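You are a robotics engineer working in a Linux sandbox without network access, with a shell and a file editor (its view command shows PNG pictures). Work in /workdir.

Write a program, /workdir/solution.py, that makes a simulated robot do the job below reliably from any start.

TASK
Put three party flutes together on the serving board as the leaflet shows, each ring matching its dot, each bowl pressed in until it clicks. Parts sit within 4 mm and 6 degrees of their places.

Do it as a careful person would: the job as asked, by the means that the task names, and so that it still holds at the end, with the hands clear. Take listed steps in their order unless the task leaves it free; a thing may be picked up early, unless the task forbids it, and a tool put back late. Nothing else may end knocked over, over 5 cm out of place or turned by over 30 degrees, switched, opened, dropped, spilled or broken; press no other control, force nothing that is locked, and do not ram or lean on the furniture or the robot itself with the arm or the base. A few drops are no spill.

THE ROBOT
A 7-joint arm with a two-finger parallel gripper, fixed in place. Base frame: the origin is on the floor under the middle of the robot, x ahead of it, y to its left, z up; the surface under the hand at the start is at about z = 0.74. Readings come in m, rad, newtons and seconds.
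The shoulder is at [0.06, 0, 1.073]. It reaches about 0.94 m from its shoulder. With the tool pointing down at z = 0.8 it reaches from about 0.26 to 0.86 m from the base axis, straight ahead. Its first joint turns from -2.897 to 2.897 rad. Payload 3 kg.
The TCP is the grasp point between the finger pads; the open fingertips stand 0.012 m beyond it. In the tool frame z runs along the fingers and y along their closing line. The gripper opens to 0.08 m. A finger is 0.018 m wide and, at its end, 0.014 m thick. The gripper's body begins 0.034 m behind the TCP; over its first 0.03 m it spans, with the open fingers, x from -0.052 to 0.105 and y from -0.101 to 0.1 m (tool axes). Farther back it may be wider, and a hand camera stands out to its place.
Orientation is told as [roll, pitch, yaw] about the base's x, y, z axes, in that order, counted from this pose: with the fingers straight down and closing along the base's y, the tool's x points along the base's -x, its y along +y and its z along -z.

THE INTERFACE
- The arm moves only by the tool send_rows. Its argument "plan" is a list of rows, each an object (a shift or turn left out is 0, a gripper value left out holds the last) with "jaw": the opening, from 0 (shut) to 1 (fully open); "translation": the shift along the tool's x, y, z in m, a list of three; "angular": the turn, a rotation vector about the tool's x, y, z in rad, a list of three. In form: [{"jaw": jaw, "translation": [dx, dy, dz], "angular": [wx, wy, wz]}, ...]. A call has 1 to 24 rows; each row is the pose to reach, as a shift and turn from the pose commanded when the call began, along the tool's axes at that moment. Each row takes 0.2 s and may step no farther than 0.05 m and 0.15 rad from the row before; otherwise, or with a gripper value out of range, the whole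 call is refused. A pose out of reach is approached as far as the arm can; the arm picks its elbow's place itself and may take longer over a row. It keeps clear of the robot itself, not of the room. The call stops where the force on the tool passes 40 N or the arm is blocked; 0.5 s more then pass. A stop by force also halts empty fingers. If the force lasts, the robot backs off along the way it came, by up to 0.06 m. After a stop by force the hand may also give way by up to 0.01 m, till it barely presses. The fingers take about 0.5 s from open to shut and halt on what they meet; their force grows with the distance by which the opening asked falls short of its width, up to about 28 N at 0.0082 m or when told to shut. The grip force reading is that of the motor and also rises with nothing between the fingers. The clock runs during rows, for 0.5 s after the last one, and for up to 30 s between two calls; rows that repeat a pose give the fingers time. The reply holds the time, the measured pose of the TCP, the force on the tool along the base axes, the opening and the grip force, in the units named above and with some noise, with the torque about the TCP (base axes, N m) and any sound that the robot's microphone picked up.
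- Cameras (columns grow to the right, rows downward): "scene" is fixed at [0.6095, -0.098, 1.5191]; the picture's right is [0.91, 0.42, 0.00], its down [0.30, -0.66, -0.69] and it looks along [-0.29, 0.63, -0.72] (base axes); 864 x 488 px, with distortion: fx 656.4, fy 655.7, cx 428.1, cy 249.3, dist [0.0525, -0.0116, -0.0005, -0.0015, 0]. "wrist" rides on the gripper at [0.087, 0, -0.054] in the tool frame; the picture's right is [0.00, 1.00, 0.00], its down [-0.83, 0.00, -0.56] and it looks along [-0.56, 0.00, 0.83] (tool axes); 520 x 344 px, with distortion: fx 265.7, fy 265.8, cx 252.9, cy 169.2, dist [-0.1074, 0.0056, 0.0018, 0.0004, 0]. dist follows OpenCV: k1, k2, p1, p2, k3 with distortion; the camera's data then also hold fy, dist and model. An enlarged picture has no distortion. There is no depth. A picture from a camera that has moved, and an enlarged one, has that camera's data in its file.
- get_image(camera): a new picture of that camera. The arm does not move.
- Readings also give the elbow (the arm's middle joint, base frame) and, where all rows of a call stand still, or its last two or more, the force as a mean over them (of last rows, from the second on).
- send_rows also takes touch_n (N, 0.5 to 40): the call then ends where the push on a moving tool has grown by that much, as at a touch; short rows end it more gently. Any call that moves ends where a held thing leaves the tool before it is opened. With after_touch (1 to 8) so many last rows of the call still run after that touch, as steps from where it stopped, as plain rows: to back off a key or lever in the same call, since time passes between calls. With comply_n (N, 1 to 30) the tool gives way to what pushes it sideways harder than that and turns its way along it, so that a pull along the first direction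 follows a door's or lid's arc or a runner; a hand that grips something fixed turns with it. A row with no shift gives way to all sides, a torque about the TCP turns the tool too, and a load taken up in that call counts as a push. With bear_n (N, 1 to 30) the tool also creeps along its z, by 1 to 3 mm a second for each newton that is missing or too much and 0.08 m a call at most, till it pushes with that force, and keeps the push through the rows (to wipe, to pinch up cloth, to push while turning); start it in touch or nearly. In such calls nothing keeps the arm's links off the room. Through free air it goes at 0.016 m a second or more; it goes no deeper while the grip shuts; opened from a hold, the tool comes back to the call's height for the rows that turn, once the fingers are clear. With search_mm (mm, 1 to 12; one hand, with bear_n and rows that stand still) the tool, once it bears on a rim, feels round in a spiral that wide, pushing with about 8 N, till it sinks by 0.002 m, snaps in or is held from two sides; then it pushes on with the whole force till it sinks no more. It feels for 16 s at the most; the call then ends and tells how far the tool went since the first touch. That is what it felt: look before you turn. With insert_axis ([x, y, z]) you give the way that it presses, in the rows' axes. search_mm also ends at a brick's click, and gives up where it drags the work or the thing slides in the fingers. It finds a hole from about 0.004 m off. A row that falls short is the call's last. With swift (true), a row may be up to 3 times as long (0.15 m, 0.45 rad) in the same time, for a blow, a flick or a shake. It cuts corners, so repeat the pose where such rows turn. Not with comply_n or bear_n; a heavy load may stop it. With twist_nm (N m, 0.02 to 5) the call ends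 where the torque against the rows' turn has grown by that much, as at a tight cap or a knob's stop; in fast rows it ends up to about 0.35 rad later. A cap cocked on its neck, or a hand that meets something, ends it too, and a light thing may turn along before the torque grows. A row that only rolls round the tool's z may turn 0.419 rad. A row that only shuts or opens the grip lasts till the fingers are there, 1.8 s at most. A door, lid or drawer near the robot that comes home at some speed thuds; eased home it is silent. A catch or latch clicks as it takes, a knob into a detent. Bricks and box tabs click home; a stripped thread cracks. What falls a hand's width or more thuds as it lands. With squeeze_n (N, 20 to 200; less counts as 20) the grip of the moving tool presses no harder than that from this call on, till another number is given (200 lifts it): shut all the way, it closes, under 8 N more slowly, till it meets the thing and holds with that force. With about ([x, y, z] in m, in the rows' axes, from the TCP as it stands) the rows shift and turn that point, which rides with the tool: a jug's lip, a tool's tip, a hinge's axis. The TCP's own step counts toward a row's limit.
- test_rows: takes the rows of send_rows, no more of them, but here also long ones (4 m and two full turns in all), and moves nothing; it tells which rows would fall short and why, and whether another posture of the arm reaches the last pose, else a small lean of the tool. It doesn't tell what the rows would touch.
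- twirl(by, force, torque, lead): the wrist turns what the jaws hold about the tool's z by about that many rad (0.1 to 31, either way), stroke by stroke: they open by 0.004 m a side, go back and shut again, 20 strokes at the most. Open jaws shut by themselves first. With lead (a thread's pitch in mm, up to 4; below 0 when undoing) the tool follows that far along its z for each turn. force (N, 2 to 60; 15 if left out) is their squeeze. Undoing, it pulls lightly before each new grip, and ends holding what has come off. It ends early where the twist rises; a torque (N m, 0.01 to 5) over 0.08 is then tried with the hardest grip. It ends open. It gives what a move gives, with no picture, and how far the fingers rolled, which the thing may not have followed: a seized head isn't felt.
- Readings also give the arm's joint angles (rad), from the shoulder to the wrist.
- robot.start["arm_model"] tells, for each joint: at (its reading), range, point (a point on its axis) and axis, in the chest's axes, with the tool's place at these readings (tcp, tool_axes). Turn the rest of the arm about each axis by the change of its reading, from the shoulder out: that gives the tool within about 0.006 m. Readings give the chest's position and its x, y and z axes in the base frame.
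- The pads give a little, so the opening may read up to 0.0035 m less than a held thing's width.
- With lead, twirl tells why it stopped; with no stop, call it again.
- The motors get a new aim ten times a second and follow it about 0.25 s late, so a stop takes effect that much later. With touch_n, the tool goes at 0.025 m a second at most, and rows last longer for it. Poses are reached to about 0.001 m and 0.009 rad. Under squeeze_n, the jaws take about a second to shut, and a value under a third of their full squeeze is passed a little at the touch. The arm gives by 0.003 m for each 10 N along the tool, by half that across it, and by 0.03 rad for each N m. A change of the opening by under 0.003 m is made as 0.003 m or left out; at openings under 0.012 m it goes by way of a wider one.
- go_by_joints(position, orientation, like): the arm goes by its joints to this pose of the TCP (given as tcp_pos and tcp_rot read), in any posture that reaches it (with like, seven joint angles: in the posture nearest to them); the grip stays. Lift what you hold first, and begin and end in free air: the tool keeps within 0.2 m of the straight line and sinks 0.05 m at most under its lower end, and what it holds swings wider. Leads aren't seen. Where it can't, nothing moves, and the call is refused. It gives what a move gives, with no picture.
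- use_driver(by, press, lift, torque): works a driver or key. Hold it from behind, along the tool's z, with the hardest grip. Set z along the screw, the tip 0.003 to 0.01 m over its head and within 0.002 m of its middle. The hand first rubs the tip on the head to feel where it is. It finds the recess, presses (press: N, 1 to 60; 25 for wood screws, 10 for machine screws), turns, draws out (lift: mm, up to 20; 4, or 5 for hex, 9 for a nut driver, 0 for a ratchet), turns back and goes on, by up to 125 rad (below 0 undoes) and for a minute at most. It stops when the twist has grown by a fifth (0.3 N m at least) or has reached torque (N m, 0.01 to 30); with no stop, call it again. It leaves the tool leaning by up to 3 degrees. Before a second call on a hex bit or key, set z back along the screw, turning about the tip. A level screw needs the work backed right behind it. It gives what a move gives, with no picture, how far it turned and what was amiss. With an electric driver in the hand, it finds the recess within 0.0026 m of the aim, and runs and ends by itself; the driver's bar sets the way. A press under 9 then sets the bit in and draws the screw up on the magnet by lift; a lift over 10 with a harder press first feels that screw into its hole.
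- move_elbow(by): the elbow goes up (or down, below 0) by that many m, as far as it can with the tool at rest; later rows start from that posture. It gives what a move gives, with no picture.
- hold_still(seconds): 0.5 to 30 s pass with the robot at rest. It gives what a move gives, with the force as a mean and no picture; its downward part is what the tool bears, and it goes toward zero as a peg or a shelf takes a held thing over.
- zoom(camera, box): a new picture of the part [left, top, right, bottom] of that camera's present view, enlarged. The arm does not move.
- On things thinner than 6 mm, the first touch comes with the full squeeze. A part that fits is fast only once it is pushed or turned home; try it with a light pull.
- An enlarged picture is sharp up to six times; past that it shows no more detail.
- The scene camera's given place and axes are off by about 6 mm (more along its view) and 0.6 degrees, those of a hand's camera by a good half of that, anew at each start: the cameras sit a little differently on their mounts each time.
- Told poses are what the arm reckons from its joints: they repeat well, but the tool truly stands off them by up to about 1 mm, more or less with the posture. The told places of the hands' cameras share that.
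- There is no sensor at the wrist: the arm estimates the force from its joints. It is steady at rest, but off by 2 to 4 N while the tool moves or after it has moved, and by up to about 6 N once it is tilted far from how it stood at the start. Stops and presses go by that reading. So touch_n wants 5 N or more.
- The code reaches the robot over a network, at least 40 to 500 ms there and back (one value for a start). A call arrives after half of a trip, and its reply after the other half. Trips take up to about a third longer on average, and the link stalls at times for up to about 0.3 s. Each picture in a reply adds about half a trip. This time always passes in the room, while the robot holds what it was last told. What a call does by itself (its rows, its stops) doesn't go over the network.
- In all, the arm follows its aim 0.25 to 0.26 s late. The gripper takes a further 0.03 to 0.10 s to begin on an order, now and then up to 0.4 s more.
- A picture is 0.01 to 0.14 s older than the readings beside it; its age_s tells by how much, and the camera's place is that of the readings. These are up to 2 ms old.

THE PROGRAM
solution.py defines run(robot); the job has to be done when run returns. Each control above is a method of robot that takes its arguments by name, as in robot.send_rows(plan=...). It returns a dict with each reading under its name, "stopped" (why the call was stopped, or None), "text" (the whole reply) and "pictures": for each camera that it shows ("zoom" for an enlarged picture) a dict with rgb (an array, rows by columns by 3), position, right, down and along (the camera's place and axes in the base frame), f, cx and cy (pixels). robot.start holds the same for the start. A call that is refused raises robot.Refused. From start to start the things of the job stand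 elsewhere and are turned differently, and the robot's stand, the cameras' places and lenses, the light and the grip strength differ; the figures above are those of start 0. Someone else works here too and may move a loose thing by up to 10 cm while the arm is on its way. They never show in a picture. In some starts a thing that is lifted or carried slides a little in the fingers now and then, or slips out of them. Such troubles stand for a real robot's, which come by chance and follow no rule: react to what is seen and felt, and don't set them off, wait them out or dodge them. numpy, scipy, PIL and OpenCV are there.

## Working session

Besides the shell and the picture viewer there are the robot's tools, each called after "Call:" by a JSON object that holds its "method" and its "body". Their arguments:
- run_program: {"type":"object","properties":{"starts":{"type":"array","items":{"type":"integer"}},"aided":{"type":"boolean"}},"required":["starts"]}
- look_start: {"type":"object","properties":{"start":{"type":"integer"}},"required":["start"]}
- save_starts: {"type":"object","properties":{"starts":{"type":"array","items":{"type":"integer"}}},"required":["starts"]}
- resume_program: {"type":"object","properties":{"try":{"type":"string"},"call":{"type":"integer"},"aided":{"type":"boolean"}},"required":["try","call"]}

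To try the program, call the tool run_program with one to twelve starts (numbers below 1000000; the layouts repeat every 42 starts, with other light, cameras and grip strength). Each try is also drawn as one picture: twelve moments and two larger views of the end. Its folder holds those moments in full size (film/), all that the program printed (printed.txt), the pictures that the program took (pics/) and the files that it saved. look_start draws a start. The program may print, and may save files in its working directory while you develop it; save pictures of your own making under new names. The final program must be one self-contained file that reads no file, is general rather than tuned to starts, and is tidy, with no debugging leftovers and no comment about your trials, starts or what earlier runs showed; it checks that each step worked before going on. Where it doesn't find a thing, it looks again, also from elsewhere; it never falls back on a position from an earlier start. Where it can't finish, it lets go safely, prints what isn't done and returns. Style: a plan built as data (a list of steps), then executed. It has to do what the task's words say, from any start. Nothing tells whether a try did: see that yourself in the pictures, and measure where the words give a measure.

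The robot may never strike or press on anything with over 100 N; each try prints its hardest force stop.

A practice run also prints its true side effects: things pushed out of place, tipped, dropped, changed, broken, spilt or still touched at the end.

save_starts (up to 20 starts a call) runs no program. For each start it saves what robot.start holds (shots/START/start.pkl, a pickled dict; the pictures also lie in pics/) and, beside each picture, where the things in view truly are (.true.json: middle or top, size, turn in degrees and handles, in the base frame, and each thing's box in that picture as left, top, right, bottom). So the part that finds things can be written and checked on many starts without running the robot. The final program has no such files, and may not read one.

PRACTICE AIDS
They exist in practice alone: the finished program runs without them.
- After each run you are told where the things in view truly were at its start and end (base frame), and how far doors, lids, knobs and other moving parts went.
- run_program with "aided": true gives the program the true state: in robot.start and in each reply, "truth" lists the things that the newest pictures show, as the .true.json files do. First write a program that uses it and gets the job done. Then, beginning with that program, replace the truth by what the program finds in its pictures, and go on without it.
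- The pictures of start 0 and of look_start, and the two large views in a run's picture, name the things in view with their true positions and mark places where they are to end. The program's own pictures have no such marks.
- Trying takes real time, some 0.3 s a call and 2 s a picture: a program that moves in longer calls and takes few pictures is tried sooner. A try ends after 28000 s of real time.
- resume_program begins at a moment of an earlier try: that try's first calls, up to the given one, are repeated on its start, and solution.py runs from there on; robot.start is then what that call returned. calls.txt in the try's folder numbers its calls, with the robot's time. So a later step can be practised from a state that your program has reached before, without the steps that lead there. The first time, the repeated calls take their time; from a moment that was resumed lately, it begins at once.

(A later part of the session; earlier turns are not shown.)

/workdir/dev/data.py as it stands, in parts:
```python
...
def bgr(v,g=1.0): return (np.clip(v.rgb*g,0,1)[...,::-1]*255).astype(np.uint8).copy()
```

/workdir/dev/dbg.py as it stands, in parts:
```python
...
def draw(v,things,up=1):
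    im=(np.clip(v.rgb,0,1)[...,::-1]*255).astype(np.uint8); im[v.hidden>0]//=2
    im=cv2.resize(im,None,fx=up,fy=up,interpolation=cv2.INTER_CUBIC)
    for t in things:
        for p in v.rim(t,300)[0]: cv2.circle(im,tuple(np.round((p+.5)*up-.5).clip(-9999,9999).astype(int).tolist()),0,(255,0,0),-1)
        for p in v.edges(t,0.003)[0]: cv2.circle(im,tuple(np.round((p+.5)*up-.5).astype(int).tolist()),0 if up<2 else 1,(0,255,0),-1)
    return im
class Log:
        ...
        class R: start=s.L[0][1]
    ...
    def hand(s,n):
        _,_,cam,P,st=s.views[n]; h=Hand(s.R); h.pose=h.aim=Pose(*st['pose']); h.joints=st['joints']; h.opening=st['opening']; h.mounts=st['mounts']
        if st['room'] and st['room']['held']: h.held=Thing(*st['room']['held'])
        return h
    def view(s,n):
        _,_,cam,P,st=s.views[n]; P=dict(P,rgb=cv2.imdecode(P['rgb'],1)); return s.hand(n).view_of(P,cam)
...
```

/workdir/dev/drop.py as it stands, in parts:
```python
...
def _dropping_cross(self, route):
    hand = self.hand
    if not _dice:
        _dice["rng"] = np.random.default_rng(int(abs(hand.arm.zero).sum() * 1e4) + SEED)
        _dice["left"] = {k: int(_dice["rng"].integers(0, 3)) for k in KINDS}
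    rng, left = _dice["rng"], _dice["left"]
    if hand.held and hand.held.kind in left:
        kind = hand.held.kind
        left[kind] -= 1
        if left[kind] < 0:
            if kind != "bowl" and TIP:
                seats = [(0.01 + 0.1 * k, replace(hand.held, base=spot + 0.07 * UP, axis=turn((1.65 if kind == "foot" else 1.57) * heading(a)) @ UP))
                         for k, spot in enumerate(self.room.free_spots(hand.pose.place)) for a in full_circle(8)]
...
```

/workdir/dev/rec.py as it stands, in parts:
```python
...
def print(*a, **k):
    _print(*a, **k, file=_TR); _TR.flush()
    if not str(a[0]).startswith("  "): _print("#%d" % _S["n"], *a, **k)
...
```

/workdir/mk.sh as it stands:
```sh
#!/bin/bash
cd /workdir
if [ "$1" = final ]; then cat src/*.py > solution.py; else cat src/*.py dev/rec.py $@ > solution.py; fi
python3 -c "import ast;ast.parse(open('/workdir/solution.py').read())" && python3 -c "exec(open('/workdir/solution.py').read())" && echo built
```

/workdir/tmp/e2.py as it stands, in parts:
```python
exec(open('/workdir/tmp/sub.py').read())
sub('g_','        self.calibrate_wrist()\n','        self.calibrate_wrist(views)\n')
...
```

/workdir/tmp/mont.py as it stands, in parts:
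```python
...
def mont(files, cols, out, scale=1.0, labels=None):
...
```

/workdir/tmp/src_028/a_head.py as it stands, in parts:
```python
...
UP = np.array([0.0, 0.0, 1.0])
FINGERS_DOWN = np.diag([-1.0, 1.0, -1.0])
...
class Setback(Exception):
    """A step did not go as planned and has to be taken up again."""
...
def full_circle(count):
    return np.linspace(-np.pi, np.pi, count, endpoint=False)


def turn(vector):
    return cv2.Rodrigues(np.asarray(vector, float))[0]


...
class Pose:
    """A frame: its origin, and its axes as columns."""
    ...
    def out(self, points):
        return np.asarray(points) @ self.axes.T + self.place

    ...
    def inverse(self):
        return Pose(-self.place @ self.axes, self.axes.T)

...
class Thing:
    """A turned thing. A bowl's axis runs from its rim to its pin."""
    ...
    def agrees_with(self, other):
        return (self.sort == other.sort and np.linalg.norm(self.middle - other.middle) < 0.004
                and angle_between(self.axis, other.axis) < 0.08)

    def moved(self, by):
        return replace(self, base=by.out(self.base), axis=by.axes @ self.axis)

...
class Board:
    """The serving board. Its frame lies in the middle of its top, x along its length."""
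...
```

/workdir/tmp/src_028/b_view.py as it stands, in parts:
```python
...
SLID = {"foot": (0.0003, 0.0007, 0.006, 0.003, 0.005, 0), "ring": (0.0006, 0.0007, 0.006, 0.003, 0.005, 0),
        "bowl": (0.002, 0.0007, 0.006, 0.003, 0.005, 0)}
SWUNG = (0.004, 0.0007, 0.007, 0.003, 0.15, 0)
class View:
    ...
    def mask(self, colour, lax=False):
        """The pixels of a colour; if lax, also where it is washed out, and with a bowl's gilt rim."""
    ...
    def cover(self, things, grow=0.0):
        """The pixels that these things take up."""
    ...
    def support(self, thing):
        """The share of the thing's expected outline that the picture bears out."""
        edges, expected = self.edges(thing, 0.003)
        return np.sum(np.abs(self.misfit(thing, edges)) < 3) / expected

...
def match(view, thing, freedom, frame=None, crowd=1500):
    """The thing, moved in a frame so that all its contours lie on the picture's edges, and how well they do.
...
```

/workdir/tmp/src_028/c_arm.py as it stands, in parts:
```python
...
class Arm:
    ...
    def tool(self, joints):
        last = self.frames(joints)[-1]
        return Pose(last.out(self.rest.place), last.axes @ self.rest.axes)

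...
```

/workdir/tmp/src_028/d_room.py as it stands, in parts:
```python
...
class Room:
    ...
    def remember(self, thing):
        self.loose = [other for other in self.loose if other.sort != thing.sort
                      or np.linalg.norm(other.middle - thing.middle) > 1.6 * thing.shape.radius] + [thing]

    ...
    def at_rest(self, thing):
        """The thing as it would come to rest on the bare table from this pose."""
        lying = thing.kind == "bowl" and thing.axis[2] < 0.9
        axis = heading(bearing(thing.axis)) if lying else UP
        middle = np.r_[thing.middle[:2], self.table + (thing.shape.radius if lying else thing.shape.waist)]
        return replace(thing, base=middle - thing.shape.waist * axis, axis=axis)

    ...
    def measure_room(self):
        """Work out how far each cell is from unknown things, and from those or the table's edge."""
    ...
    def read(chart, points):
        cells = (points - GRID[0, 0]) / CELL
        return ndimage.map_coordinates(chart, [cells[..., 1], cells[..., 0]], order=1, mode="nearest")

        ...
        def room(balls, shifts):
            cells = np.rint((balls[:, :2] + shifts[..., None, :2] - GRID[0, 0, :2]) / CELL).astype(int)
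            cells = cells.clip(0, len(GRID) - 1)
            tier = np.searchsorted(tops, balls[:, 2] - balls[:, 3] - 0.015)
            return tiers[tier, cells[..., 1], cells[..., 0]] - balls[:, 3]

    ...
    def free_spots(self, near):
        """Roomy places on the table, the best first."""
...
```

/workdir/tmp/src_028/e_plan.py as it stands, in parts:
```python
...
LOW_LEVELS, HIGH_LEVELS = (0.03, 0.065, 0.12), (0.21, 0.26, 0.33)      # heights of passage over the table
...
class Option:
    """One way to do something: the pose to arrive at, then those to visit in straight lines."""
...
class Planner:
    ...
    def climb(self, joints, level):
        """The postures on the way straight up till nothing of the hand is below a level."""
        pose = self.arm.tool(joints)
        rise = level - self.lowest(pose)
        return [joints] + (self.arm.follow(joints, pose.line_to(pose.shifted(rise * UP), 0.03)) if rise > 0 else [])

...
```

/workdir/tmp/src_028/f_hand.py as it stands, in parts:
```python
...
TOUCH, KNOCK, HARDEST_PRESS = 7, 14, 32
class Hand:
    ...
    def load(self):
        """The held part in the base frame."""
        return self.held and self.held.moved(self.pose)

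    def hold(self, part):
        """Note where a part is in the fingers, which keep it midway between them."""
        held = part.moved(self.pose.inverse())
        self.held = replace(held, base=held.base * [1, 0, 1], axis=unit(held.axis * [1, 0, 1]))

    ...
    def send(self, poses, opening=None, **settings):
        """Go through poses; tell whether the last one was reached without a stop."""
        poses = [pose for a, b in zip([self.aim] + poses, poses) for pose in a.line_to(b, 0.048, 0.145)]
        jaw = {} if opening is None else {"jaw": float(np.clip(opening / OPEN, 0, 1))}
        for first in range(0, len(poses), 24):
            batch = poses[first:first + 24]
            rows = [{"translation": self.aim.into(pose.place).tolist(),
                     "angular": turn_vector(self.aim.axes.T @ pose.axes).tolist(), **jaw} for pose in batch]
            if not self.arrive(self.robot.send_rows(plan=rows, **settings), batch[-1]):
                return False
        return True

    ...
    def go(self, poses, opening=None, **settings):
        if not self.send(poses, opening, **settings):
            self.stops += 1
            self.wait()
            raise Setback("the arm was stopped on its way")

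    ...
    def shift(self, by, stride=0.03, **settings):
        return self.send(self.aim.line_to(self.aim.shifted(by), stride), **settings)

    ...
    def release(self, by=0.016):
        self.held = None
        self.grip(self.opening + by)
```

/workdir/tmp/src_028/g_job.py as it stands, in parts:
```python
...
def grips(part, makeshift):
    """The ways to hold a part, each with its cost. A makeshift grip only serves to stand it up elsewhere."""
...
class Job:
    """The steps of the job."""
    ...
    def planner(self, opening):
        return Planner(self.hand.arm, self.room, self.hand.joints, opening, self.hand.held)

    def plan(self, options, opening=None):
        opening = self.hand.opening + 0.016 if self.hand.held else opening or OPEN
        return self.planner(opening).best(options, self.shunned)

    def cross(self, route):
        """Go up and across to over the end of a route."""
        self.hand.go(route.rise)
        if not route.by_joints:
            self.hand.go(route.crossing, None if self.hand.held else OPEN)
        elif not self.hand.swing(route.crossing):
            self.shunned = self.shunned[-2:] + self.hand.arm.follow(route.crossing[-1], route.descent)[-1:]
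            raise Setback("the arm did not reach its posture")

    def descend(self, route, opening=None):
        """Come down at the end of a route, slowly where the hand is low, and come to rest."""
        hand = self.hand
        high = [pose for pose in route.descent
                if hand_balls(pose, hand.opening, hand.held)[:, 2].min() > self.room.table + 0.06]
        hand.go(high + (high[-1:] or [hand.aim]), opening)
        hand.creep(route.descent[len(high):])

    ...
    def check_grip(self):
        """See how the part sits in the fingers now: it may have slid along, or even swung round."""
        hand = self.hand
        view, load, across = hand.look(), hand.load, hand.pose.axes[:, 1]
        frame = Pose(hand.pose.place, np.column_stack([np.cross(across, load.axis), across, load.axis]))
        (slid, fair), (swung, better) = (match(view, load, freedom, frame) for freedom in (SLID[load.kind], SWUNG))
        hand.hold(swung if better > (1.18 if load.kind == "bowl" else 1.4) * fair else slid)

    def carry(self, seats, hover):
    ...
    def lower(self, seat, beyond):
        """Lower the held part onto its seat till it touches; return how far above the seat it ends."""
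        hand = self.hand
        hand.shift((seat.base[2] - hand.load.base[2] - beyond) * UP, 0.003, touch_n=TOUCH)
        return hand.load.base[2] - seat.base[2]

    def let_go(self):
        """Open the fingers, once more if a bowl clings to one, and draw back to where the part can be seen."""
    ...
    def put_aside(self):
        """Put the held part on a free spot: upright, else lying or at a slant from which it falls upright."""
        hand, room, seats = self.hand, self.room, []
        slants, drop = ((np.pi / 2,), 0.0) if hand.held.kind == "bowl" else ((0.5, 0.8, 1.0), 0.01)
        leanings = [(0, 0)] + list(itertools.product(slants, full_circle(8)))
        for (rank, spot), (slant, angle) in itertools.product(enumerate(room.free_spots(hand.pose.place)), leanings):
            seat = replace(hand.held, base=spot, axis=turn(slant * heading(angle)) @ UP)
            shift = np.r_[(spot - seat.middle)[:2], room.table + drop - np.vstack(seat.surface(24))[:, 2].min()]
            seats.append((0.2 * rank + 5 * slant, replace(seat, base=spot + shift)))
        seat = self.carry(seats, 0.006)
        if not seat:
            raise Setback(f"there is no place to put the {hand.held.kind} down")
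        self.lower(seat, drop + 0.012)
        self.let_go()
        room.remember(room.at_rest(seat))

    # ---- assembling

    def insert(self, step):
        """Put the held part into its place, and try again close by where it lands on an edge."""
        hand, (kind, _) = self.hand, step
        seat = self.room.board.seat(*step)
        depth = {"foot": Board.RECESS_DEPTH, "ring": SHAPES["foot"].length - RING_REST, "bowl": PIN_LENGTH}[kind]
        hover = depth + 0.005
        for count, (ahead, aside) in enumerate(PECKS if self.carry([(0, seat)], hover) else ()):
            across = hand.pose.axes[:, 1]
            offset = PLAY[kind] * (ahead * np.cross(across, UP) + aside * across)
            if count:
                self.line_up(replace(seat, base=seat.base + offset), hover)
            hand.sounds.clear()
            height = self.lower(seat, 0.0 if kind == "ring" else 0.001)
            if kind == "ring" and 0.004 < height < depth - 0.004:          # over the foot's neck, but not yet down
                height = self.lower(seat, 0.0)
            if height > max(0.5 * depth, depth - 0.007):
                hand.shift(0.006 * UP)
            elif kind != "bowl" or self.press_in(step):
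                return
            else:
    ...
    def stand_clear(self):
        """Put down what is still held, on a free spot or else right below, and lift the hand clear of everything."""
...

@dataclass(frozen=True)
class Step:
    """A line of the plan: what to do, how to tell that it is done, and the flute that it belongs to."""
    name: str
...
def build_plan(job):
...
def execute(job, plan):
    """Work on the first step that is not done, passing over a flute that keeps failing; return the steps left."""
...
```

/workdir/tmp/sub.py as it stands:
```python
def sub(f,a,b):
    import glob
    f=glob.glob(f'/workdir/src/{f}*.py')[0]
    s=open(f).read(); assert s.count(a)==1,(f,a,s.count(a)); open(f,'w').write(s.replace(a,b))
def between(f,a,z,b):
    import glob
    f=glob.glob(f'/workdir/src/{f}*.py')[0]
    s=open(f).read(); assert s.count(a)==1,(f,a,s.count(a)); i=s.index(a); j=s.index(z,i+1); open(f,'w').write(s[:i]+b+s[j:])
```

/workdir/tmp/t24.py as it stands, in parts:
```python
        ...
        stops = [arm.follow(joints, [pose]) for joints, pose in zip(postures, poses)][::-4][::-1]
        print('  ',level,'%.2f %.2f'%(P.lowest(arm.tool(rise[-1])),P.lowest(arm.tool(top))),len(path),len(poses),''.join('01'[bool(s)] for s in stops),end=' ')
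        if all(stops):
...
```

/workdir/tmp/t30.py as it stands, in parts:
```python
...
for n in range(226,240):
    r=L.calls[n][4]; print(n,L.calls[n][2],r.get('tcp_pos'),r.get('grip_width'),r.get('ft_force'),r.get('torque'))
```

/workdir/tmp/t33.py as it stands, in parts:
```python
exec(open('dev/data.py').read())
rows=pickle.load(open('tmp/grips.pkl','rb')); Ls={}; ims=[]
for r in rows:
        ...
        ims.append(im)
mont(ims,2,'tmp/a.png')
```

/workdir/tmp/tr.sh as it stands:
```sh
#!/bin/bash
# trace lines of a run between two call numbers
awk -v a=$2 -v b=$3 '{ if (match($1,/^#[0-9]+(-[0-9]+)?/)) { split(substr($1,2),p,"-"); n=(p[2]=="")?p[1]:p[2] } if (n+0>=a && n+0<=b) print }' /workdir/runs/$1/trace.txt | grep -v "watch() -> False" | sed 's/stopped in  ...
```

```bash
cd /workdir && cat > tmp/t34.py <<'EOF'
exec(open('dev/data.py').read())
rows=pickle.load(open('tmp/grips.pkl','rb')); Ls={}; out=[]
for r in rows:
    if r[5]>0.45: continue
    if r[0] not in Ls: Ls={r[0]:Log(r[0])}
    L=Ls[r[0]]; n=r[1]; v=L.view(n); h=L.hand(n)
    seen=replace(h.held,base=r[3],axis=r[4]).moved(h.pose)
    out.append((v.mask(seen.colour,lax=True)[v.cover([seen])>v.hidden].mean(),r[5],r[:3]))
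for o in sorted(out,key=lambda o:o[0]+o[1])[:22]: print('%.2f %.2f'%o[:2],o[2])
ims=[]
for run,n in (('028_start117',199),('024_start45',354)):
    L=Log(run); ims.append(cv2.resize(bgr(L.view(n)),None,fx=1.2,fy=1.2))
    for k in range(n-8,n):
        r=L.calls[k][4]; print(k,L.calls[k][2],L.calls[k][3] if L.calls[k][2]=='send_rows' else '',r.get('tcp_pos'),r.get('grip_width'),r.get('ft_force'))
mont(ims,2,'tmp/a.png')
EOF
python3 tmp/t34.py
```

```text
0.10 0.15 ('028_start120', 361, 'bowl')
0.22 0.13 ('028_start120', 251, 'bowl')
0.52 0.07 ('020_start71', 1019, 'bowl')
0.43 0.18 ('028_start120', 244, 'bowl')
0.49 0.13 ('028_start120', 237, 'bowl')
0.57 0.29 ('020_start71', 983, 'bowl')
0.81 0.15 ('020_start71', 1013, 'bowl')
0.62 0.36 ('020_start71', 933, 'bowl')
0.67 0.32 ('020_start71', 1078, 'bowl')
0.80 0.20 ('020_start71', 970, 'bowl')
0.84 0.18 ('020_start71', 963, 'bowl')
0.84 0.18 ('020_start71', 1046, 'bowl')
0.86 0.17 ('025_start103', 368, 'bowl')
0.91 0.15 ('024_start72', 75, 'foot')
0.86 0.21 ('020_start71', 977, 'bowl')
0.86 0.23 ('020_start71', 1053, 'bowl')
0.73 0.36 ('019_start59', 177, 'ring')
0.74 0.37 ('025_start103', 261, 'bowl')
0.72 0.42 ('020_start71', 1088, 'bowl')
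0.87 0.28 ('025_start88', 91, 'foot')
0.87 0.29 ('025_start103', 290, 'bowl')
0.90 0.30 ('025_start103', 90, 'foot')
191 send_rows {'touch_n': 14} [0.6716, -0.1673, 0.7945] 0.08 [2.1, 2.3, 0.0]
192 send_rows {} [0.6716, -0.1675, 0.7943] 0.0432 [1.9, 3.1, 0.3]
193 send_rows {} [0.6721, -0.1663, 0.8245] 0.0437 [1.2, 2.9, -0.6]
194 send_rows {} [0.4858, -0.1077, 0.9006] 0.038 [1.7, 2.1, 1.5]
195 send_rows {} [0.5859, 0.1894, 0.8976] 0.038 [0.4, 2.4, -0.8]
196 get_image  None None None
197 send_rows {} [0.5856, 0.1898, 0.8979] 0.038 [0.6, 2.4, -0.9]
198 send_rows {'touch_n': 14} [0.5856, 0.1898, 0.8979] 0.038 [0.6, 2.3, -0.9]
346 send_rows {'touch_n': 14} [0.6681, -0.0464, 0.7955] 0.0799 [-0.8, 1.5, -2.0]
347 send_rows {} [0.6681, -0.0464, 0.7955] 0.0433 [-0.8, 1.5, -2.0]
348 send_rows {} [0.6671, -0.0467, 0.8251] 0.0433 [-1.9, 0.7, -2.4]
349 send_rows {} [0.4329, -0.1268, 0.882] 0.036 [-1.2, 1.6, -2.1]
350 send_rows {} [0.3217, -0.0009, 0.8989] 0.036 [-1.4, 0.9, -3.2]
351 get_image  None None None
352 send_rows {} [0.3217, -0.0011, 0.8991] 0.036 [-1.3, 0.8, -2.9]
353 send_rows {'touch_n': 14} [0.3217, -0.0012, 0.899] 0.036 [-1.4, 0.8, -2.9]
```

View /workdir/tmp/a.png

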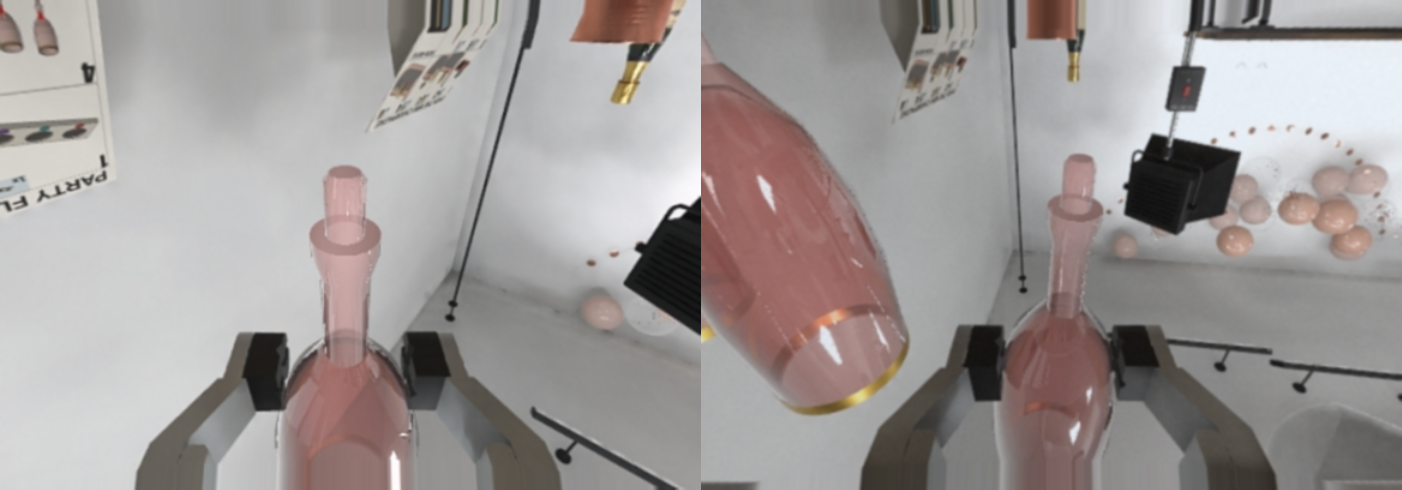

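```bash
cd /workdir && cat > tmp/e3.py <<'EOF'
exec(open('/workdir/tmp/sub.py').read())
sub('g_','''        hand.hold(swung if better > (1.18 if load.kind == "bowl" else 1.4) * fair else slid)
''','''        seen = swung if better > (1.18 if load.kind == "bowl" else 1.4) * fair else slid
        tinted = view.mask(seen.colour, lax=True)[view.cover([seen]) > view.hidden]
        if not seen.agrees_with(load) and view.support(seen) + tinted.sum() / max(tinted.size, 1) < 0.75:
            self.lay_down()
            raise Setback(f"the {load.kind} sat askew in the fingers")
        hand.hold(seen)
''')
sub('g_','''        if not seat:
            raise Setback(f"there is no place to put the {hand.held.kind} down")
        self.lower(seat, drop + 0.012)
        self.let_go()
        room.remember(room.at_rest(seat))
''','''        if not seat:
            return self.lay_down()
        self.lower(seat, drop + 0.012)
        self.let_go()
        room.remember(room.at_rest(seat))

    def lay_down(self):
        """Put the held part on a free spot by touch alone, however it sits in the fingers."""
        self.board_known = False
        self.rise_to(LOW_LEVELS[-1])
        spots = self.room.free_spots(self.hand.pose.place)
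        route = self.plan([Option(0.2 * rank, [Pose(spot + height * UP, turn(yaw * UP) @ FINGERS_DOWN)
                                               for height in (0.15, 0.025)])
                           for rank, spot in enumerate(spots) for yaw in full_circle(16)])
        if route is None:
            raise Setback(f"there is no place to put the {self.hand.held.kind} down")
        self.cross(route)
        self.descend(route)
        self.unload()

    def unload(self):
        """Lower the held part till it touches whatever is below, and let go."""
        hand = self.hand
        hand.shift((self.room.table + 0.014 - hand.pose.place[2]) * UP, 0.002, touch_n=TOUCH)
        hand.release()
        hand.shift(-0.06 * hand.pose.axes[:, 2], 0.02)
''')
sub('g_','''    def cross(self, route):''','''    def rise_to(self, level):
        hand = self.hand
        hand.send([hand.arm.tool(joints) for joints in self.planner(hand.opening).climb(hand.joints, level)[1:]])

    def cross(self, route):''')
between('g_','''        hand = self.hand
        with suppress(*self.mishaps):
            if hand.held:
                self.put_aside()''','''

@dataclass(frozen=True)''','''        for put_down in (self.put_aside, self.unload):
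            with suppress(*self.mishaps):
                if self.hand.held:
                    put_down()
        with suppress(*self.mishaps):
            self.rise_to(HIGH_LEVELS[1])
''')
EOF
python3 tmp/e3.py && cat tmp/probe.py | head -50; cat tmp/cfg.py; cat dev/drop.py
```

```text
def script(h,show,robot):
    j=Job.__new__(Job); j.hand=h; j.board_known=True
    h.mounts['wrist']=np.array([0.0018,0.0024,-0.0041,-0.0055,-0.0015,0.0018])
    h.held=Thing('bowl','pink',np.array([-0.0583,0,0.0009]),np.array([1.,0,0]))
    j.let_go(); show('gone'); _print(j.board_known)
    h.shift(0.06 * h.pose.axes[:, 2] - 0.005 * UP, 0.02)
    for kw in ({},{'squeeze_n':100},{'squeeze_n':25}):
        t=_S['clock']; r=robot.send_rows(plan=[{'jaw':0}],**kw); _print(kw,r['clock']-t,r['grip_width'],r['gripper_force'])
        t=_S['clock']; r=robot.send_rows(plan=[{'jaw':1}]); _print(r['clock']-t,r['grip_width'])
SEED, KINDS, TIP, WHEN = 1, ("foot", "ring", "bowl"), False, (0.45, 1.0)


# ================= development only: let go of parts on purpose, to practise the recovery
_dice = {}
_cross = Job.cross
def _dropping_cross(self, route):
    hand = self.hand
    if not _dice:
        _dice["rng"] = np.random.default_rng(int(abs(hand.arm.zero).sum() * 1e4) + SEED)
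        _dice["left"] = {k: int(_dice["rng"].integers(0, 3)) for k in KINDS}
    rng, left = _dice["rng"], _dice["left"]
    if hand.held and hand.held.kind in left:
        kind = hand.held.kind
        left[kind] -= 1
        if left[kind] < 0:
            if kind != "bowl" and TIP:
                seats = [(0.01 + 0.1 * k, replace(hand.held, base=spot + 0.07 * UP, axis=turn((1.65 if kind == "foot" else 1.57) * heading(a)) @ UP))
                         for k, spot in enumerate(self.room.free_spots(hand.pose.place)) for a in full_circle(8)]
                del left[kind]
                if self.carry(seats, 0.0):
                    hand.shift(-0.03 * UP, 0.003, touch_n=TOUCH); hand.shift(0.003 * UP)
                    hand.release(0.06)
                    hand.wait()
                    raise Setback("DEV tipped the " + kind)
                raise Setback("DEV could not tip")
            del left[kind]
            hand.go(route.rise)
            cut = max(1, int(len(route.crossing) * rng.uniform(*WHEN)))
            if route.by_joints:
                hand.swing(route.crossing[:cut]); hand.release(0.01)
            else:
                hand.go(route.crossing[:max(cut - 3, 0)])
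                hand.held = None
                hand.go(route.crossing[max(cut - 3, 0):cut], hand.opening + 0.012)
            hand.wait()
            print("   DEV drop at %d/%d %s z=%s x=%s" % (cut, len(route.crossing), hand.pose.place, hand.pose.axes[:, 2].round(2), hand.pose.axes[:, 0].round(2)))
            raise Setback("DEV dropped the " + kind)
    return _cross(self, route)
Job.cross = _dropping_cross
```

```bash
cd /workdir && cat > tmp/mkresume.py <<'EOF'
exec(open('dev/data.py').read())
import base64,zlib
L=Log(sys.argv[1]); m=int(sys.argv[2]); n=min(k for k in L.views if k>m); st=L.views[n][4]
blob=base64.b64encode(zlib.compress(pickle.dumps((L.R.start,st['mounts'],st['room'])))).decode()
open('tmp/resume.py','w').write('''

import base64 as _b, zlib as _z
_start,_mounts,_st=_pk.loads(_z.decompress(_b.b64decode("%s")))
def _run(robot):
    robot.start={**_start,**robot.start,"pictures":{}}
    for k in ("arm_model","chest position","chest axes"): robot.start[k]=_start[k]
    job=Job(robot); r=job.room; job.hand.mounts=_mounts; job.hand.held=_st["held"] and Thing(*_st["held"])
    r.loose=[Thing(*t) for t in _st["loose"]]; r.seated=_st["seated"]; r.table=_st["table"]; r.centre=_st["centre"]
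    r.board=Board(Pose(*_st["board"][:2]),_st["board"][2]); r.bare=np.unpackbits(_st["bare"])[:r.bare.size].reshape(r.bare.shape)>0
    r.measure_room(); job.board_known=True; job.clicked={s for s in r.seated if s[0]=="bowl"}
    left=execute(job,build_plan(job)); job.stand_clear(); print("left",[s.name for s in left])
'''%blob)
EOF
python3 tmp/mkresume.py 028_start120 236 && ./mk.sh tmp/resume.py && rm -f trace.txt; sed -n 234,238p runs/028_start120/calls.txt | cut -c1-120
```

```text
built
234 407.3 s get_image
235 408.4 s send_rows
236 409.4 s send_rows
237 409.6 s get_image
238 412.3 s send_rows
```

Call:
{"method": "resume_program", "body": {"try": "028_start120", "call": 236}}

```text
start 120: the program ran to its end; ended at 597 s after 108 calls; force stops 0; side effects: none; picture: runs/029_start120/film.png
truly, at the start (base frame, m): serving board middle [0.38, 0.58, 0.749], turned -44.0 degrees; flute foot middle [0.519, 0.662, 0.756], turned -98.0 degrees; red marker ring middle [0.321, 0.483, 0.745], turned -154.0 degrees; flute foot middle [0.097, 0.774, 0.756], turned -178.0 degrees; teal marker ring middle [0.346, 0.763, 0.745], turned 147.0 degrees; flute foot middle [0.245, 0.744, 0.756], turned -162.0 degrees; purple marker ring middle [0.477, 0.27, 0.745], turned 79.0 degrees; flute bowl middle [0.385, 0.424, 0.816], turned -37.0 degrees; flute bowl middle [0.634, 0.369, 0.816], turned -58.0 degrees; flute bowl middle [0.601, 0.46, 0.816], turned -34.0 degrees; e-shaped letter middle [0.788, 0.259, 0.794], turned -45.0 degrees
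truly, at the end (base frame, m): serving board middle [0.38, 0.58, 0.749], turned -44.0 degrees; flute foot middle [0.45, 0.526, 0.768], turned 44.0 degrees; red marker ring middle [0.323, 0.649, 0.765], turned -177.0 degrees; flute foot middle [0.387, 0.587, 0.768], turned 115.0 degrees; teal marker ring middle [0.387, 0.588, 0.765], turned 95.0 degrees; flute foot middle [0.323, 0.649, 0.768], turned -178.0 degrees; purple marker ring middle [0.451, 0.526, 0.765], turned 71.0 degrees; flute bowl middle [0.387, 0.587, 0.848], turned 105.0 degrees; flute bowl middle [0.323, 0.649, 0.848], turned 179.0 degrees; flute bowl middle [0.45, 0.526, 0.848], turned -117.0 degrees; flute leaflet middle [0.682, 0.759, 0.873], turned -54.0 degrees
#15 put the bowl at the teal dot: the bowl sat askew in the fingers
#108 left []
#108 END calls=108 clock=596 cpu=17
```

```bash
cd /workdir && bash tmp/tr.sh 029_start120 0 75 170 | grep -v "sits(" | head -32; cat > dev/askew.py <<'EOF'


# ================= development only: take the lay_down way once for each kind
_cg = Job.check_grip; _todo = {"foot", "ring", "bowl"}
def _forced(self):
    k = self.hand.held.kind
    if k in _todo and len(self.room.seated) % 3 == 1:
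        _todo.remove(k); self.lay_down(); raise Setback("DEV laid down the " + k)
    return _cg(self)
Job.check_grip = _forced
EOF
./mk.sh dev/askew.py; rm -f trace.txt
```

```text
#1-1 t=0 cpu=0.3 plan([48]) -> Route(joints=False n=7 rise=0 z=[ 0.  1. -0.]) 
#7-7 t=417 cpu=0.4 plan([64]) -> Route(joints=False n=27 rise=0 z=[ 0.  0. -1.]) 
#13 stop=row 13: TOUCH heard=None F=[-0.1, -0.3, -1.0]
#14 stop=None heard=thud F=[-0.2, -0.1, -1.1]
#5-15 t=446 check_grip() RAISED
#1-15 t=446 carry([1 bowl], 0.0170) RAISED
#1-15 t=446 fit_part(bowl, teal) RAISED
put the bowl at the teal dot: the bowl sat askew in the fingers
#15-15 t=446 cpu=0.2 plan([100]) -> Route(joints=False n=38 rise=5 z=[-0.22 -0.23 -0.95]) 
#15-20 t=458 cpu=2.3 inspect_board() -> None board [0.3795 0.5807 0.7577] -43.86 ('red', 'teal', 'purple')
#20-20 t=458 cpu=0.1 plan([100]) -> Route(joints=False n=4 rise=0 z=[-0.17 -0.27 -0.95]) 
#23-23 t=463 cpu=0.1 plan([100]) -> Route(joints=False n=17 rise=0 z=[ 0.05 -0.06 -1.  ]) 
#26-26 t=469 cpu=0.2 plan([100]) -> Route(joints=False n=14 rise=1 z=[-0.07 -0.03 -1.  ]) 
#23-30 t=475 cpu=2.0 examine(('bowl', 'pink'), [0.1485 0.6116 0.7597]) -> bowl/pink@[0.1262 0.5876 0.7637]^[0.743 0.67  0.   ] 
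#20-30 t=475 cpu=2.3 search([('bowl', 'pink')]) -> None 
bowl/pink@[0.602  0.4599 0.7397]^[0. 0. 1.]
bowl/pink@[0.1262 0.5876 0.7637]^[0.743 0.67  0.   ]
#30-30 t=475 cpu=0.4 plan([48], 0.0800) -> Route(joints=False n=26 rise=1 z=[-0.  0. -1.]) 
#30-41 t=496 cpu=1.2 pick([1 bowl], [1 bowl]) -> True w=0.0432 q=[ 1.16  0.75  0.25  1.84 -0.32  0.6  -2.26]
#41-41 t=496 cpu=0.6 plan([48]) -> Route(joints=True n=8 rise=1 z=[0. 1. 0.]) 
#53-54 t=512 cpu=0.8 check_grip() -> None bowl/pink@[-0.0543  0.      0.0035]^[ 1. -0.  0.]
#41-56 t=516 cpu=1.5 carry([1 bowl], 0.0170) -> bowl/pink@[0.3868 0.5883 0.9237]^[-0. -0. -1.] q=[ 0.56  0.65  0.34  2.08  2.32  1.12 -2.98]
#57 stop=row 7: TOUCH heard=None F=[-1.0, -0.3, 0.7]
#56-57 t=518 cpu=0.0 lower(bowl/pink@[0.3868 0.5883 0.9237]^[-0. -0. -1.], 0.0010) -> 0.0010 [-1.  -0.3  0.7]
#63 stop=None heard=snap F=[-2.8, -3.0, 17.3]
#57-64 t=525 cpu=0.0 press(('bowl', 'teal'), 0.0060) -> 17.3000 [-0.5  0.1  1.1]
#20-68 t=528 cpu=5.8 fit_part(bowl, teal) -> None 
#68-68 t=528 cpu=0.4 plan([48], 0.0800) -> Route(joints=False n=24 rise=6 z=[ 0.13  0.99 -0.  ]) 
built
```

Call:
{"method": "run_program", "body": {"starts": [4,9,26,33], "aided": true}}

```text
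start 4: the program ran to its end; ended at 621 s after 378 calls; force stops 0; side effects: none; picture: runs/030_start4/film.png
truly, at the start (base frame, m): 
truly, at the end (base frame, m): serving board middle [0.544, 0.107, 0.749], turned 155.0 degrees; flute foot middle [0.619, 0.059, 0.768], turned 161.0 degrees; red marker ring middle [0.619, 0.059, 0.765], turned -45.0 degrees; flute foot middle [0.54, 0.097, 0.768], turned 2.0 degrees; teal marker ring middle [0.541, 0.097, 0.765], turned -70.0 degrees; flute foot middle [0.461, 0.134, 0.768], turned 5.0 degrees; purple marker ring middle [0.461, 0.135, 0.765], turned 144.0 degrees; flute bowl middle [0.619, 0.059, 0.848], turned -171.0 degrees; flute bowl middle [0.54, 0.097, 0.848], turned 165.0 degrees; flute bowl middle [0.461, 0.134, 0.848], turned -148.0 degrees
#32 put the foot at the red dot: the foot is not as it was seen
#84 put the foot at the teal dot: DEV laid down the foot
#186 put the ring at the teal dot: DEV laid down the ring
#294 put the bowl at the teal dot: DEV laid down the bowl
#378 The three flutes are put together.
#378 END calls=378 clock=621 cpu=76

start 9: the program ran to its end; ended at 656 s after 403 calls; force stops 0; side effects: none; picture: runs/030_start9/film.png
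truly, at the start (base frame, m): 
truly, at the end (base frame, m): serving board middle [0.299, 0.54, 0.749], turned -42.0 degrees; flute foot middle [0.24, 0.606, 0.768], turned 54.0 degrees; red marker ring middle [0.24, 0.605, 0.765], turned -68.0 degrees; flute foot middle [0.371, 0.488, 0.768], turned -45.0 degrees; teal marker ring middle [0.304, 0.548, 0.765], turned 120.0 degrees; flute foot middle [0.305, 0.548, 0.768], turned -143.0 degrees; purple marker ring middle [0.371, 0.488, 0.765], turned 40.0 degrees; flute bowl middle [0.305, 0.548, 0.848], turned -97.0 degrees; flute bowl middle [0.24, 0.606, 0.848], turned -125.0 degrees; flute bowl middle [0.371, 0.488, 0.848], turned -91.0 degrees; flute leaflet middle [0.503, 0.835, 0.873], turned -58.0 degrees
#58 put the foot at the teal dot: the foot left the fingers
#86 put the foot at the teal dot: DEV laid down the foot
#140 put the foot at the purple dot: the foot was not seen in its place
#157 put the ring at the red dot: the ring left the fingers
#210 put the ring at the teal dot: DEV laid down the ring
#316 put the bowl at the teal dot: DEV laid down the bowl
#403 The three flutes are put together.
#403 END calls=403 clock=656 cpu=76

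start 26: the program ran to its end; ended at 765 s after 422 calls; force stops 2, the hardest at 46 N; side effects: none; picture: runs/030_start26/film.png
truly, at the start (base frame, m): serving board middle [0.331, 0.387, 0.749], turned -77.0 degrees; flute foot middle [0.202, 0.61, 0.756], turned 75.0 degrees; red marker ring middle [0.598, 0.538, 0.745], turned -39.0 degrees; flute foot middle [0.372, 0.629, 0.756], turned -119.0 degrees; teal marker ring middle [0.497, 0.488, 0.745], turned -91.0 degrees; flute foot middle [0.244, 0.718, 0.756], turned -166.0 degrees; purple marker ring middle [0.539, 0.447, 0.745], turned -73.0 degrees; flute bowl middle [0.511, 0.3, 0.816], turned -69.0 degrees; flute bowl middle [0.65, 0.27, 0.816], turned -37.0 degrees; flute bowl middle [0.642, 0.383, 0.816], turned -50.0 degrees
truly, at the end (base frame, m): serving board middle [0.331, 0.387, 0.749], turned -77.0 degrees; flute foot middle [0.32, 0.475, 0.768], turned 60.0 degrees; red marker ring middle [0.32, 0.475, 0.765], turned -9.0 degrees; flute foot middle [0.361, 0.304, 0.768], turned -155.0 degrees; teal marker ring middle [0.341, 0.39, 0.765], turned -53.0 degrees; flute foot middle [0.341, 0.39, 0.768], turned -159.0 degrees; purple marker ring middle [0.361, 0.304, 0.765], turned -73.0 degrees; flute bowl middle [0.341, 0.39, 0.848], turned -15.0 degrees; flute bowl middle [0.32, 0.475, 0.848], turned 157.0 degrees; flute bowl middle [0.361, 0.304, 0.848], turned -99.0 degrees
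#68 put the foot at the teal dot: DEV laid down the foot
#95 put the foot at the teal dot: the foot sat askew in the fingers
#109 put the foot at the teal dot: the foot left the fingers
#200 put the ring at the teal dot: DEV laid down the ring
#335 put the bowl at the teal dot: DEV laid down the bowl
#422 The three flutes are put together.
#422 END calls=422 clock=764 cpu=79

start 33: the program ran to its end; ended at 736 s after 401 calls; force stops 0; side effects: none; picture: runs/030_start33/film.png
truly, at the start (base frame, m): serving board middle [0.602, 0.104, 0.749], turned 93.0 degrees; flute foot middle [0.72, 0.251, 0.756], turned 109.0 degrees; red marker ring middle [0.817, -0.161, 0.745], turned -125.0 degrees; flute foot middle [0.766, 0.37, 0.756], turned 29.0 degrees; teal marker ring middle [0.679, 0.325, 0.745], turned 148.0 degrees; flute foot middle [0.849, 0.175, 0.756], turned 15.0 degrees; purple marker ring middle [0.825, 0.012, 0.745], turned -28.0 degrees; flute bowl middle [0.604, -0.088, 0.816], turned -82.0 degrees; flute bowl middle [0.672, -0.167, 0.816], turned -105.0 degrees; flute bowl middle [0.797, -0.081, 0.816], turned -114.0 degrees
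truly, at the end (base frame, m): serving board middle [0.602, 0.104, 0.749], turned 93.0 degrees; flute foot middle [0.587, 0.191, 0.768], turned 101.0 degrees; red marker ring middle [0.596, 0.016, 0.765], turned -146.0 degrees; flute foot middle [0.592, 0.104, 0.768], turned 45.0 degrees; teal marker ring middle [0.592, 0.104, 0.765], turned 39.0 degrees; flute foot middle [0.596, 0.016, 0.768], turned -52.0 degrees; purple marker ring middle [0.587, 0.191, 0.765], turned -58.0 degrees; flute bowl middle [0.592, 0.104, 0.848], turned -142.0 degrees; flute bowl middle [0.587, 0.191, 0.848], turned -145.0 degrees; flute bowl middle [0.596, 0.016, 0.848], turned -118.0 degrees; flute leaflet middle [1.032, 0.096, 0.873], turned -95.0 degrees
#62 put the foot at the teal dot: the foot left the fingers
#84 put the foot at the teal dot: the foot left the fingers
#187 put the ring at the teal dot: the ring left the fingers
#228 put the ring at the red dot: the ring left the fingers
#317 put the bowl at the teal dot: DEV laid down the bowl
#401 The three flutes are put together.
#401 END calls=401 clock=735 cpu=78
```

```bash
cd /workdir && bash tmp/tr.sh 030_start26 56 112 200 | grep -v "sits(\|^[a-z]*/" | head -40; echo; bash tmp/tr.sh 030_start33 50 90 200 | grep -v "sits(\|^[a-z]*/"; python3 - <<'EOF'
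exec(open('/workdir/dev/data.py').read())
for run,ns in (('030_start33',(61,62,83,84,186,187,227,228)),('030_start9',(57,58,156,157)),('030_start26',range(64,69))):
    L=Log(run)
    for k in ns:
        r=L.calls[k][4]; print(run,k,L.calls[k][2],L.calls[k][3] if L.calls[k][2]=='send_rows' else '',r.get('tcp_pos'),r.get('grip_width'),r.get('ft_force'),str(r.get('stopped'))[:70])
EOF
```

```text
#61-61 t=103 cpu=0.3 plan([64]) -> Route(joints=False n=13 rise=0 z=[ 0.  0. -1.]) 
#66 stop=row 18: TOUCH heard=None F=[-0.6, 1.2, 0.7]
#55-68 t=126 carry([1 foot], 0.0110) RAISED
#46-68 t=126 fit_part(foot, teal) RAISED
put the foot at the teal dot: DEV laid down the foot
#68-68 t=126 cpu=0.2 plan([100]) -> Route(joints=False n=32 rise=5 z=[-0.31 -0.07 -0.95]) 
#68-73 t=138 cpu=1.1 inspect_board() -> None board [0.3312 0.3876 0.7584] -77.02 ('red', 'teal', 'purple')
#73-73 t=138 cpu=0.6 plan([336], 0.0400) -> Route(joints=False n=12 rise=0 z=[-0. -0. -1.]) 
#81 stop=row 1: the force on the tool passed its limit at 40 N (the readings are from after the stop); the commanded pose is now the measured one heard=None F=[0.0, -1.5, 0.1]
#73-81 t=153 cpu=1.9 pick([2 foot], [7 foot]) -> True w=0.0160 q=[ 1.67  0.65 -0.12  2.03  0.17  0.47  0.63]
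#81-81 t=153 cpu=0.4 plan([48]) -> Route(joints=False n=22 rise=1 z=[ 0.  0. -1.]) 
#88-88 t=165 cpu=0.3 plan([64]) -> Route(joints=False n=14 rise=0 z=[ 0.  0. -1.]) 
#93 stop=row 21: TOUCH heard=None F=[-1.5, -0.7, 0.1]
#86-95 t=189 check_grip() RAISED
#81-95 t=189 carry([1 foot], 0.0110) RAISED
#73-95 t=189 fit_part(foot, teal) RAISED
put the foot at the teal dot: the foot sat askew in the fingers
#95-95 t=189 cpu=0.2 plan([100]) -> Route(joints=False n=12 rise=5 z=[-0.31 -0.07 -0.95]) 
#95-99 t=197 cpu=1.0 inspect_board() -> None board [0.3312 0.3876 0.7584] -77.02 ('red', 'teal', 'purple')
#99-99 t=197 cpu=0.6 plan([336], 0.0400) -> Route(joints=False n=9 rise=0 z=[-0. -0. -1.]) 
#99-107 t=212 cpu=1.8 pick([2 foot], [7 foot]) -> True w=0.0160 q=[ 1.45  0.64  0.09  2.03 -0.1   0.47  0.56]
#107-107 t=212 cpu=0.5 plan([48]) -> Route(joints=False n=25 rise=1 z=[-0. -0. -1.]) 
#109 stop=row 15: the held thing left the tool; the commanded pose is now the measured one heard=None F=[-1.5, -1.5, -0.8]
#107-109 t=217 carry([1 foot], 0.0110) RAISED
#99-109 t=217 fit_part(foot, teal) RAISED
put the foot at the teal dot: the foot left the fingers
#109-109 t=217 cpu=0.1 plan([100]) -> Route(joints=False n=6 rise=6 z=[-0.1  -0.3  -0.95]) 

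#25-50 t=83 cpu=4.4 fit_part(foot, purple) -> None 
#50-50 t=83 cpu=0.8 plan([336], 0.0400) -> Route(joints=False n=13 rise=5 z=[ 0.12  0.21 -0.97]) 
#50-61 t=102 cpu=1.4 pick([2 foot], [7 foot]) -> True w=0.0160 q=[ 0.52  1.13 -0.08  1.14  0.32  0.69 -0.78]
#61-61 t=102 cpu=0.4 plan([48]) -> Route(joints=False n=25 rise=2 z=[-0.06  0.24 -0.97]) 
#62 stop=row 2: the held thing left the tool; the commanded pose is now the measured one heard=None F=[1.2, -1.8, -0.6]
#61-62 t=104 carry([1 foot], 0.0110) RAISED
#50-62 t=104 fit_part(foot, teal) RAISED
put the foot at the teal dot: the foot left the fingers
#62-62 t=104 cpu=0.1 plan([100]) -> Route(joints=False n=8 rise=6 z=[-0.11 -0.06 -0.99]) 
#62-66 t=110 cpu=0.8 search([('foot', 'gold')]) -> None 
#66-66 t=110 cpu=0.7 plan([336], 0.0400) -> Route(joints=False n=8 rise=0 z=[ 0.12  0.21 -0.97]) 
#66-75 t=127 cpu=1.4 pick([2 foot], [7 foot]) -> True w=0.0158 q=[ 0.51  1.12 -0.06  1.16  0.3   0.67 -0.78]
#75-75 t=127 cpu=0.4 plan([48]) -> Route(joints=False n=24 rise=1 z=[-0.1   0.23 -0.97]) 
#81-81 t=138 cpu=0.4 plan([64]) -> Route(joints=False n=20 rise=0 z=[ 0.  0. -1.]) 
#84 stop=row 24: the held thing left the tool; the commanded pose is now the measured one heard=None F=[1.4, 1.1, -0.5]
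#75-84 t=150 carry([1 foot], 0.0110) RAISED
#62-84 t=150 fit_part(foot, teal) RAISED
put the foot at the teal dot: the foot left the fingers
#84-84 t=150 cpu=0.2 plan([100]) -> Route(joints=False n=15 rise=4 z=[ 0.32  0.02 -0.95]) 
#84-88 t=158 cpu=1.1 inspect_board() -> None board [0.6015 0.1047 0.7578] 92.86 ('red', 'teal', 'purple')
#88-88 t=158 cpu=0.6 plan([336], 0.0400) -> Route(joints=False n=14 rise=0 z=[ 0. -0. -1.]) 
030_start33 61 send_rows {} [0.765, 0.3696, 0.7647] 0.016 [1.1, -0.3, -2.4] None
030_start33 62 send_rows {} [0.7644, 0.3688, 0.7945] 0.0 [1.2, -1.8, -0.6] stopped in row 2: the held thing left the tool; the commanded pose is 
030_start33 83 send_rows {} [0.5302, -0.2801, 0.8899] 0.0158 [0.6, 0.2, 0.6] None
030_start33 84 send_rows {'touch_n': 7} [0.5299, -0.2801, 0.8431] 0.0 [1.4, 1.1, -0.5] stopped in row 24: the held thing left the tool; the commanded pose is
030_start33 186 send_rows {'touch_n': 7} [0.5291, -0.2801, 0.8428] 0.0301 [0.3, 0.4, 0.6] None
030_start33 187 send_rows {'touch_n': 7} [0.5295, -0.2801, 0.797] 0.0 [0.4, -0.9, -0.1] stopped in row 24: the held thing left the tool; the commanded pose is
030_start33 227 send_rows {} [0.8158, -0.1618, 0.8766] 0.0299 [0.8, 1.2, 0.6] None
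030_start33 228 send_rows {} [0.5148, -0.0144, 0.8783] 0.0 [0.4, -0.6, -1.3] stopped in row 24: the held thing left the tool; the commanded pose is
030_start9 57 send_rows {} [0.2997, 0.7444, 0.7652] 0.016 [-0.2, -0.1, -1.8] None
030_start9 58 send_rows {} [0.2993, 0.7439, 0.7955] 0.0 [0.6, -0.8, -2.6] stopped in row 2: the held thing left the tool; the commanded pose is 
030_start9 156 send_rows {} [0.5199, 0.5245, 0.783] 0.0299 [0.3, -0.8, 0.3] None
030_start9 157 send_rows {} [0.1555, 0.694, 0.8103] 0.0 [0.2, -1.0, 0.4] stopped in row 20: the held thing left the tool; the commanded pose is
030_start26 64 send_rows {'touch_n': 7} [0.0798, 0.5897, 0.8426] 0.016 [-1.0, -0.4, 0.0] None
030_start26 65 send_rows {'touch_n': 7} [0.08, 0.5906, 0.7947] 0.016 [-1.6, -0.2, -0.3] None
030_start26 66 send_rows {'touch_n': 7} [0.0801, 0.5912, 0.7655] 0.016 [-0.6, 1.2, 0.7] stopped in row 18: the force on the tool changed by as much as was ask
030_start26 67 send_rows {} [0.0798, 0.59, 0.7656] 0.0319 [-1.0, 1.1, -0.1] None
030_start26 68 send_rows {} [0.0801, 0.5899, 0.8256] 0.0319 [-1.0, -0.4, -1.0] None
```

```bash
cd /workdir && cat > tmp/t35.py <<'EOF'
exec(open('dev/data.py').read())
L=Log('030_start26'); ims=[]
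for n in [k for k in L.views if 74<k<89 and L.views[k][2]=='wrist'][-2:]:
    v=L.view(n); h=L.hand(n)
    if h.held:
        load=h.load; across=h.pose.axes[:,1]
        frame = Pose(h.pose.place, np.column_stack([np.cross(across, load.axis), across, load.axis]))
        (slid, fair), (swung, better) = (match(v, load, freedom, frame) for freedom in (SLID[load.kind], SWUNG))
        for t,s in ((load,0),(slid,fair),(swung,better)):
            g=t.moved(h.pose.inverse()); print(g.base,g.axis,s,v.support(t),v.mask(t.colour, lax=True)[v.cover([t]) > v.hidden].mean())
        ims.append(draw(v,[slid],1.3))
    else: ims.append(draw(v,[],1.3))
mont(ims,2,'tmp/a.png')
for k in range(78,95):
    r=L.calls[k][4]; print(k,L.calls[k][2],r.get('tcp_pos'),r.get('grip_width'),r.get('gripper_force'),r.get('ft_force'),str(r.get('stopped'))[:70])
EOF
python3 tmp/t35.py; grep -h "passed its limit" runs/030_start26/trace.txt | cut -c1-100; bash tmp/tr.sh 030_start26 109 135 150 | grep -v "^[a-z]*/"
```

```text
[-0.      0.      0.0249] [-0.002  0.    -1.   ] 0 0.0 0.0
[0.0004 0.0002 0.0446] [-0.0018 -0.     -1.    ] 0.5084785653702937 0.0 0.0
[0.0016 0.0003 0.0432] [-0.0098 -0.0002 -1.    ] 0.5450105182794934 0.0 0.0
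78 get_image None None None None None
79 send_rows [0.0794, 0.5905, 0.7672] 0.0395 0.0 [-0.1, -1.6, -1.0] None
80 send_rows [0.0797, 0.5914, 0.7652] 0.0395 0.0 [-0.1, -2.0, 0.1] None
81 send_rows [0.0797, 0.5912, 0.7653] 0.016 43.7 [0.0, -1.5, 0.1] stopped in row 1: the force on the tool passed its limit at 40 N (the 
82 send_rows [0.0797, 0.5916, 0.7949] 0.016 0.1 [-0.9, -1.1, 0.2] None
83 send_rows [0.3409, 0.3893, 0.8007] 0.016 0.1 [-1.0, 0.2, -1.1] None
84 get_image None None None None None
85 send_rows [0.3407, 0.3892, 0.8008] 0.016 0.1 [-1.0, 0.2, -1.2] None
86 send_rows [0.3407, 0.3892, 0.8008] 0.016 0.0 [-0.9, 0.3, -1.1] None
87 get_image None None None None None
88 send_rows [0.34, 0.3888, 0.8851] 0.016 0.0 [-1.0, -1.3, -0.4] None
89 send_rows [0.0796, 0.5895, 0.8901] 0.016 0.0 [-0.9, -0.2, -0.1] None
90 send_rows [0.0798, 0.5895, 0.8904] 0.016 0.0 [-0.7, 0.8, -0.5] None
91 send_rows [0.08, 0.5901, 0.8433] 0.016 0.0 [-0.1, -1.9, -1.2] None
92 send_rows [0.0793, 0.5897, 0.7958] 0.016 0.1 [-0.5, -0.5, -0.8] None
93 send_rows [0.0795, 0.5907, 0.7603] 0.016 0.0 [-1.5, -0.7, 0.1] stopped in row 21: the force on the tool changed by as much as was ask
94 send_rows [0.0794, 0.5906, 0.7604] 0.0319 0.1 [-1.1, -0.2, -0.2] None
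      #81 stop=stopped in row 1: the force on the tool passed its limit at 40 N (the readings are fr
      #143 stop=stopped in row 1: the force on the tool passed its limit at 46 N (the readings are f
#109 stop=row 15: the held thing left the tool; the commanded pose is now the measured one heard=None F=[-1.5, -1.5, -0.8]
#107-109 t=217 carry([1 foot], 0.0110) RAISED
#99-109 t=217 fit_part(foot, teal) RAISED
put the foot at the teal dot: the foot left the fingers
#109-109 t=217 cpu=0.1 plan([100]) -> Route(joints=False n=6 rise=6 z=[-0.1  -0.3  -0.95]) 
#109-113 t=223 cpu=0.6 search([('foot', 'gold')]) -> None 
#113-113 t=223 cpu=0.6 plan([336], 0.0400) -> Route(joints=False n=13 rise=0 z=[-0. -0. -1.]) 
#113-122 t=239 cpu=1.4 pick([2 foot], [7 foot]) -> True w=0.0160 q=[ 1.23  1.03  0.12  1.28 -0.14  0.84  0.08]
#122-122 t=239 cpu=0.5 plan([48]) -> Route(joints=False n=28 rise=2 z=[-0.  0. -1.]) 
#128-129 t=250 cpu=0.7 check_grip() -> None foot/gold@[ 0.     -0.      0.0248]^[-0.  0. -1.]
#122-130 t=252 cpu=1.3 carry([1 foot], 0.0110) -> foot/gold@[0.3414 0.39   0.7524]^[0. 0. 1.] q=[ 0.81  0.39  0.11  2.44 -0.14  0.32 -0.39]
#130-131 t=254 cpu=0.0 lower(foot/gold@[0.3414 0.39   0.7524]^[0. 0. 1.], 0.0010) -> -0.0003 [-0.7 -2.3  2.1]
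#134-134 t=256 cpu=0.4 sits(view, ('foot', 'teal')) -> True 
#109-134 t=256 cpu=4.9 fit_part(foot, teal) -> None 
#134-134 t=256 cpu=0.4 plan([168], 0.0400) -> Route(joints=False n=6 rise=5 z=[ 0. -0. -1.]) 
```

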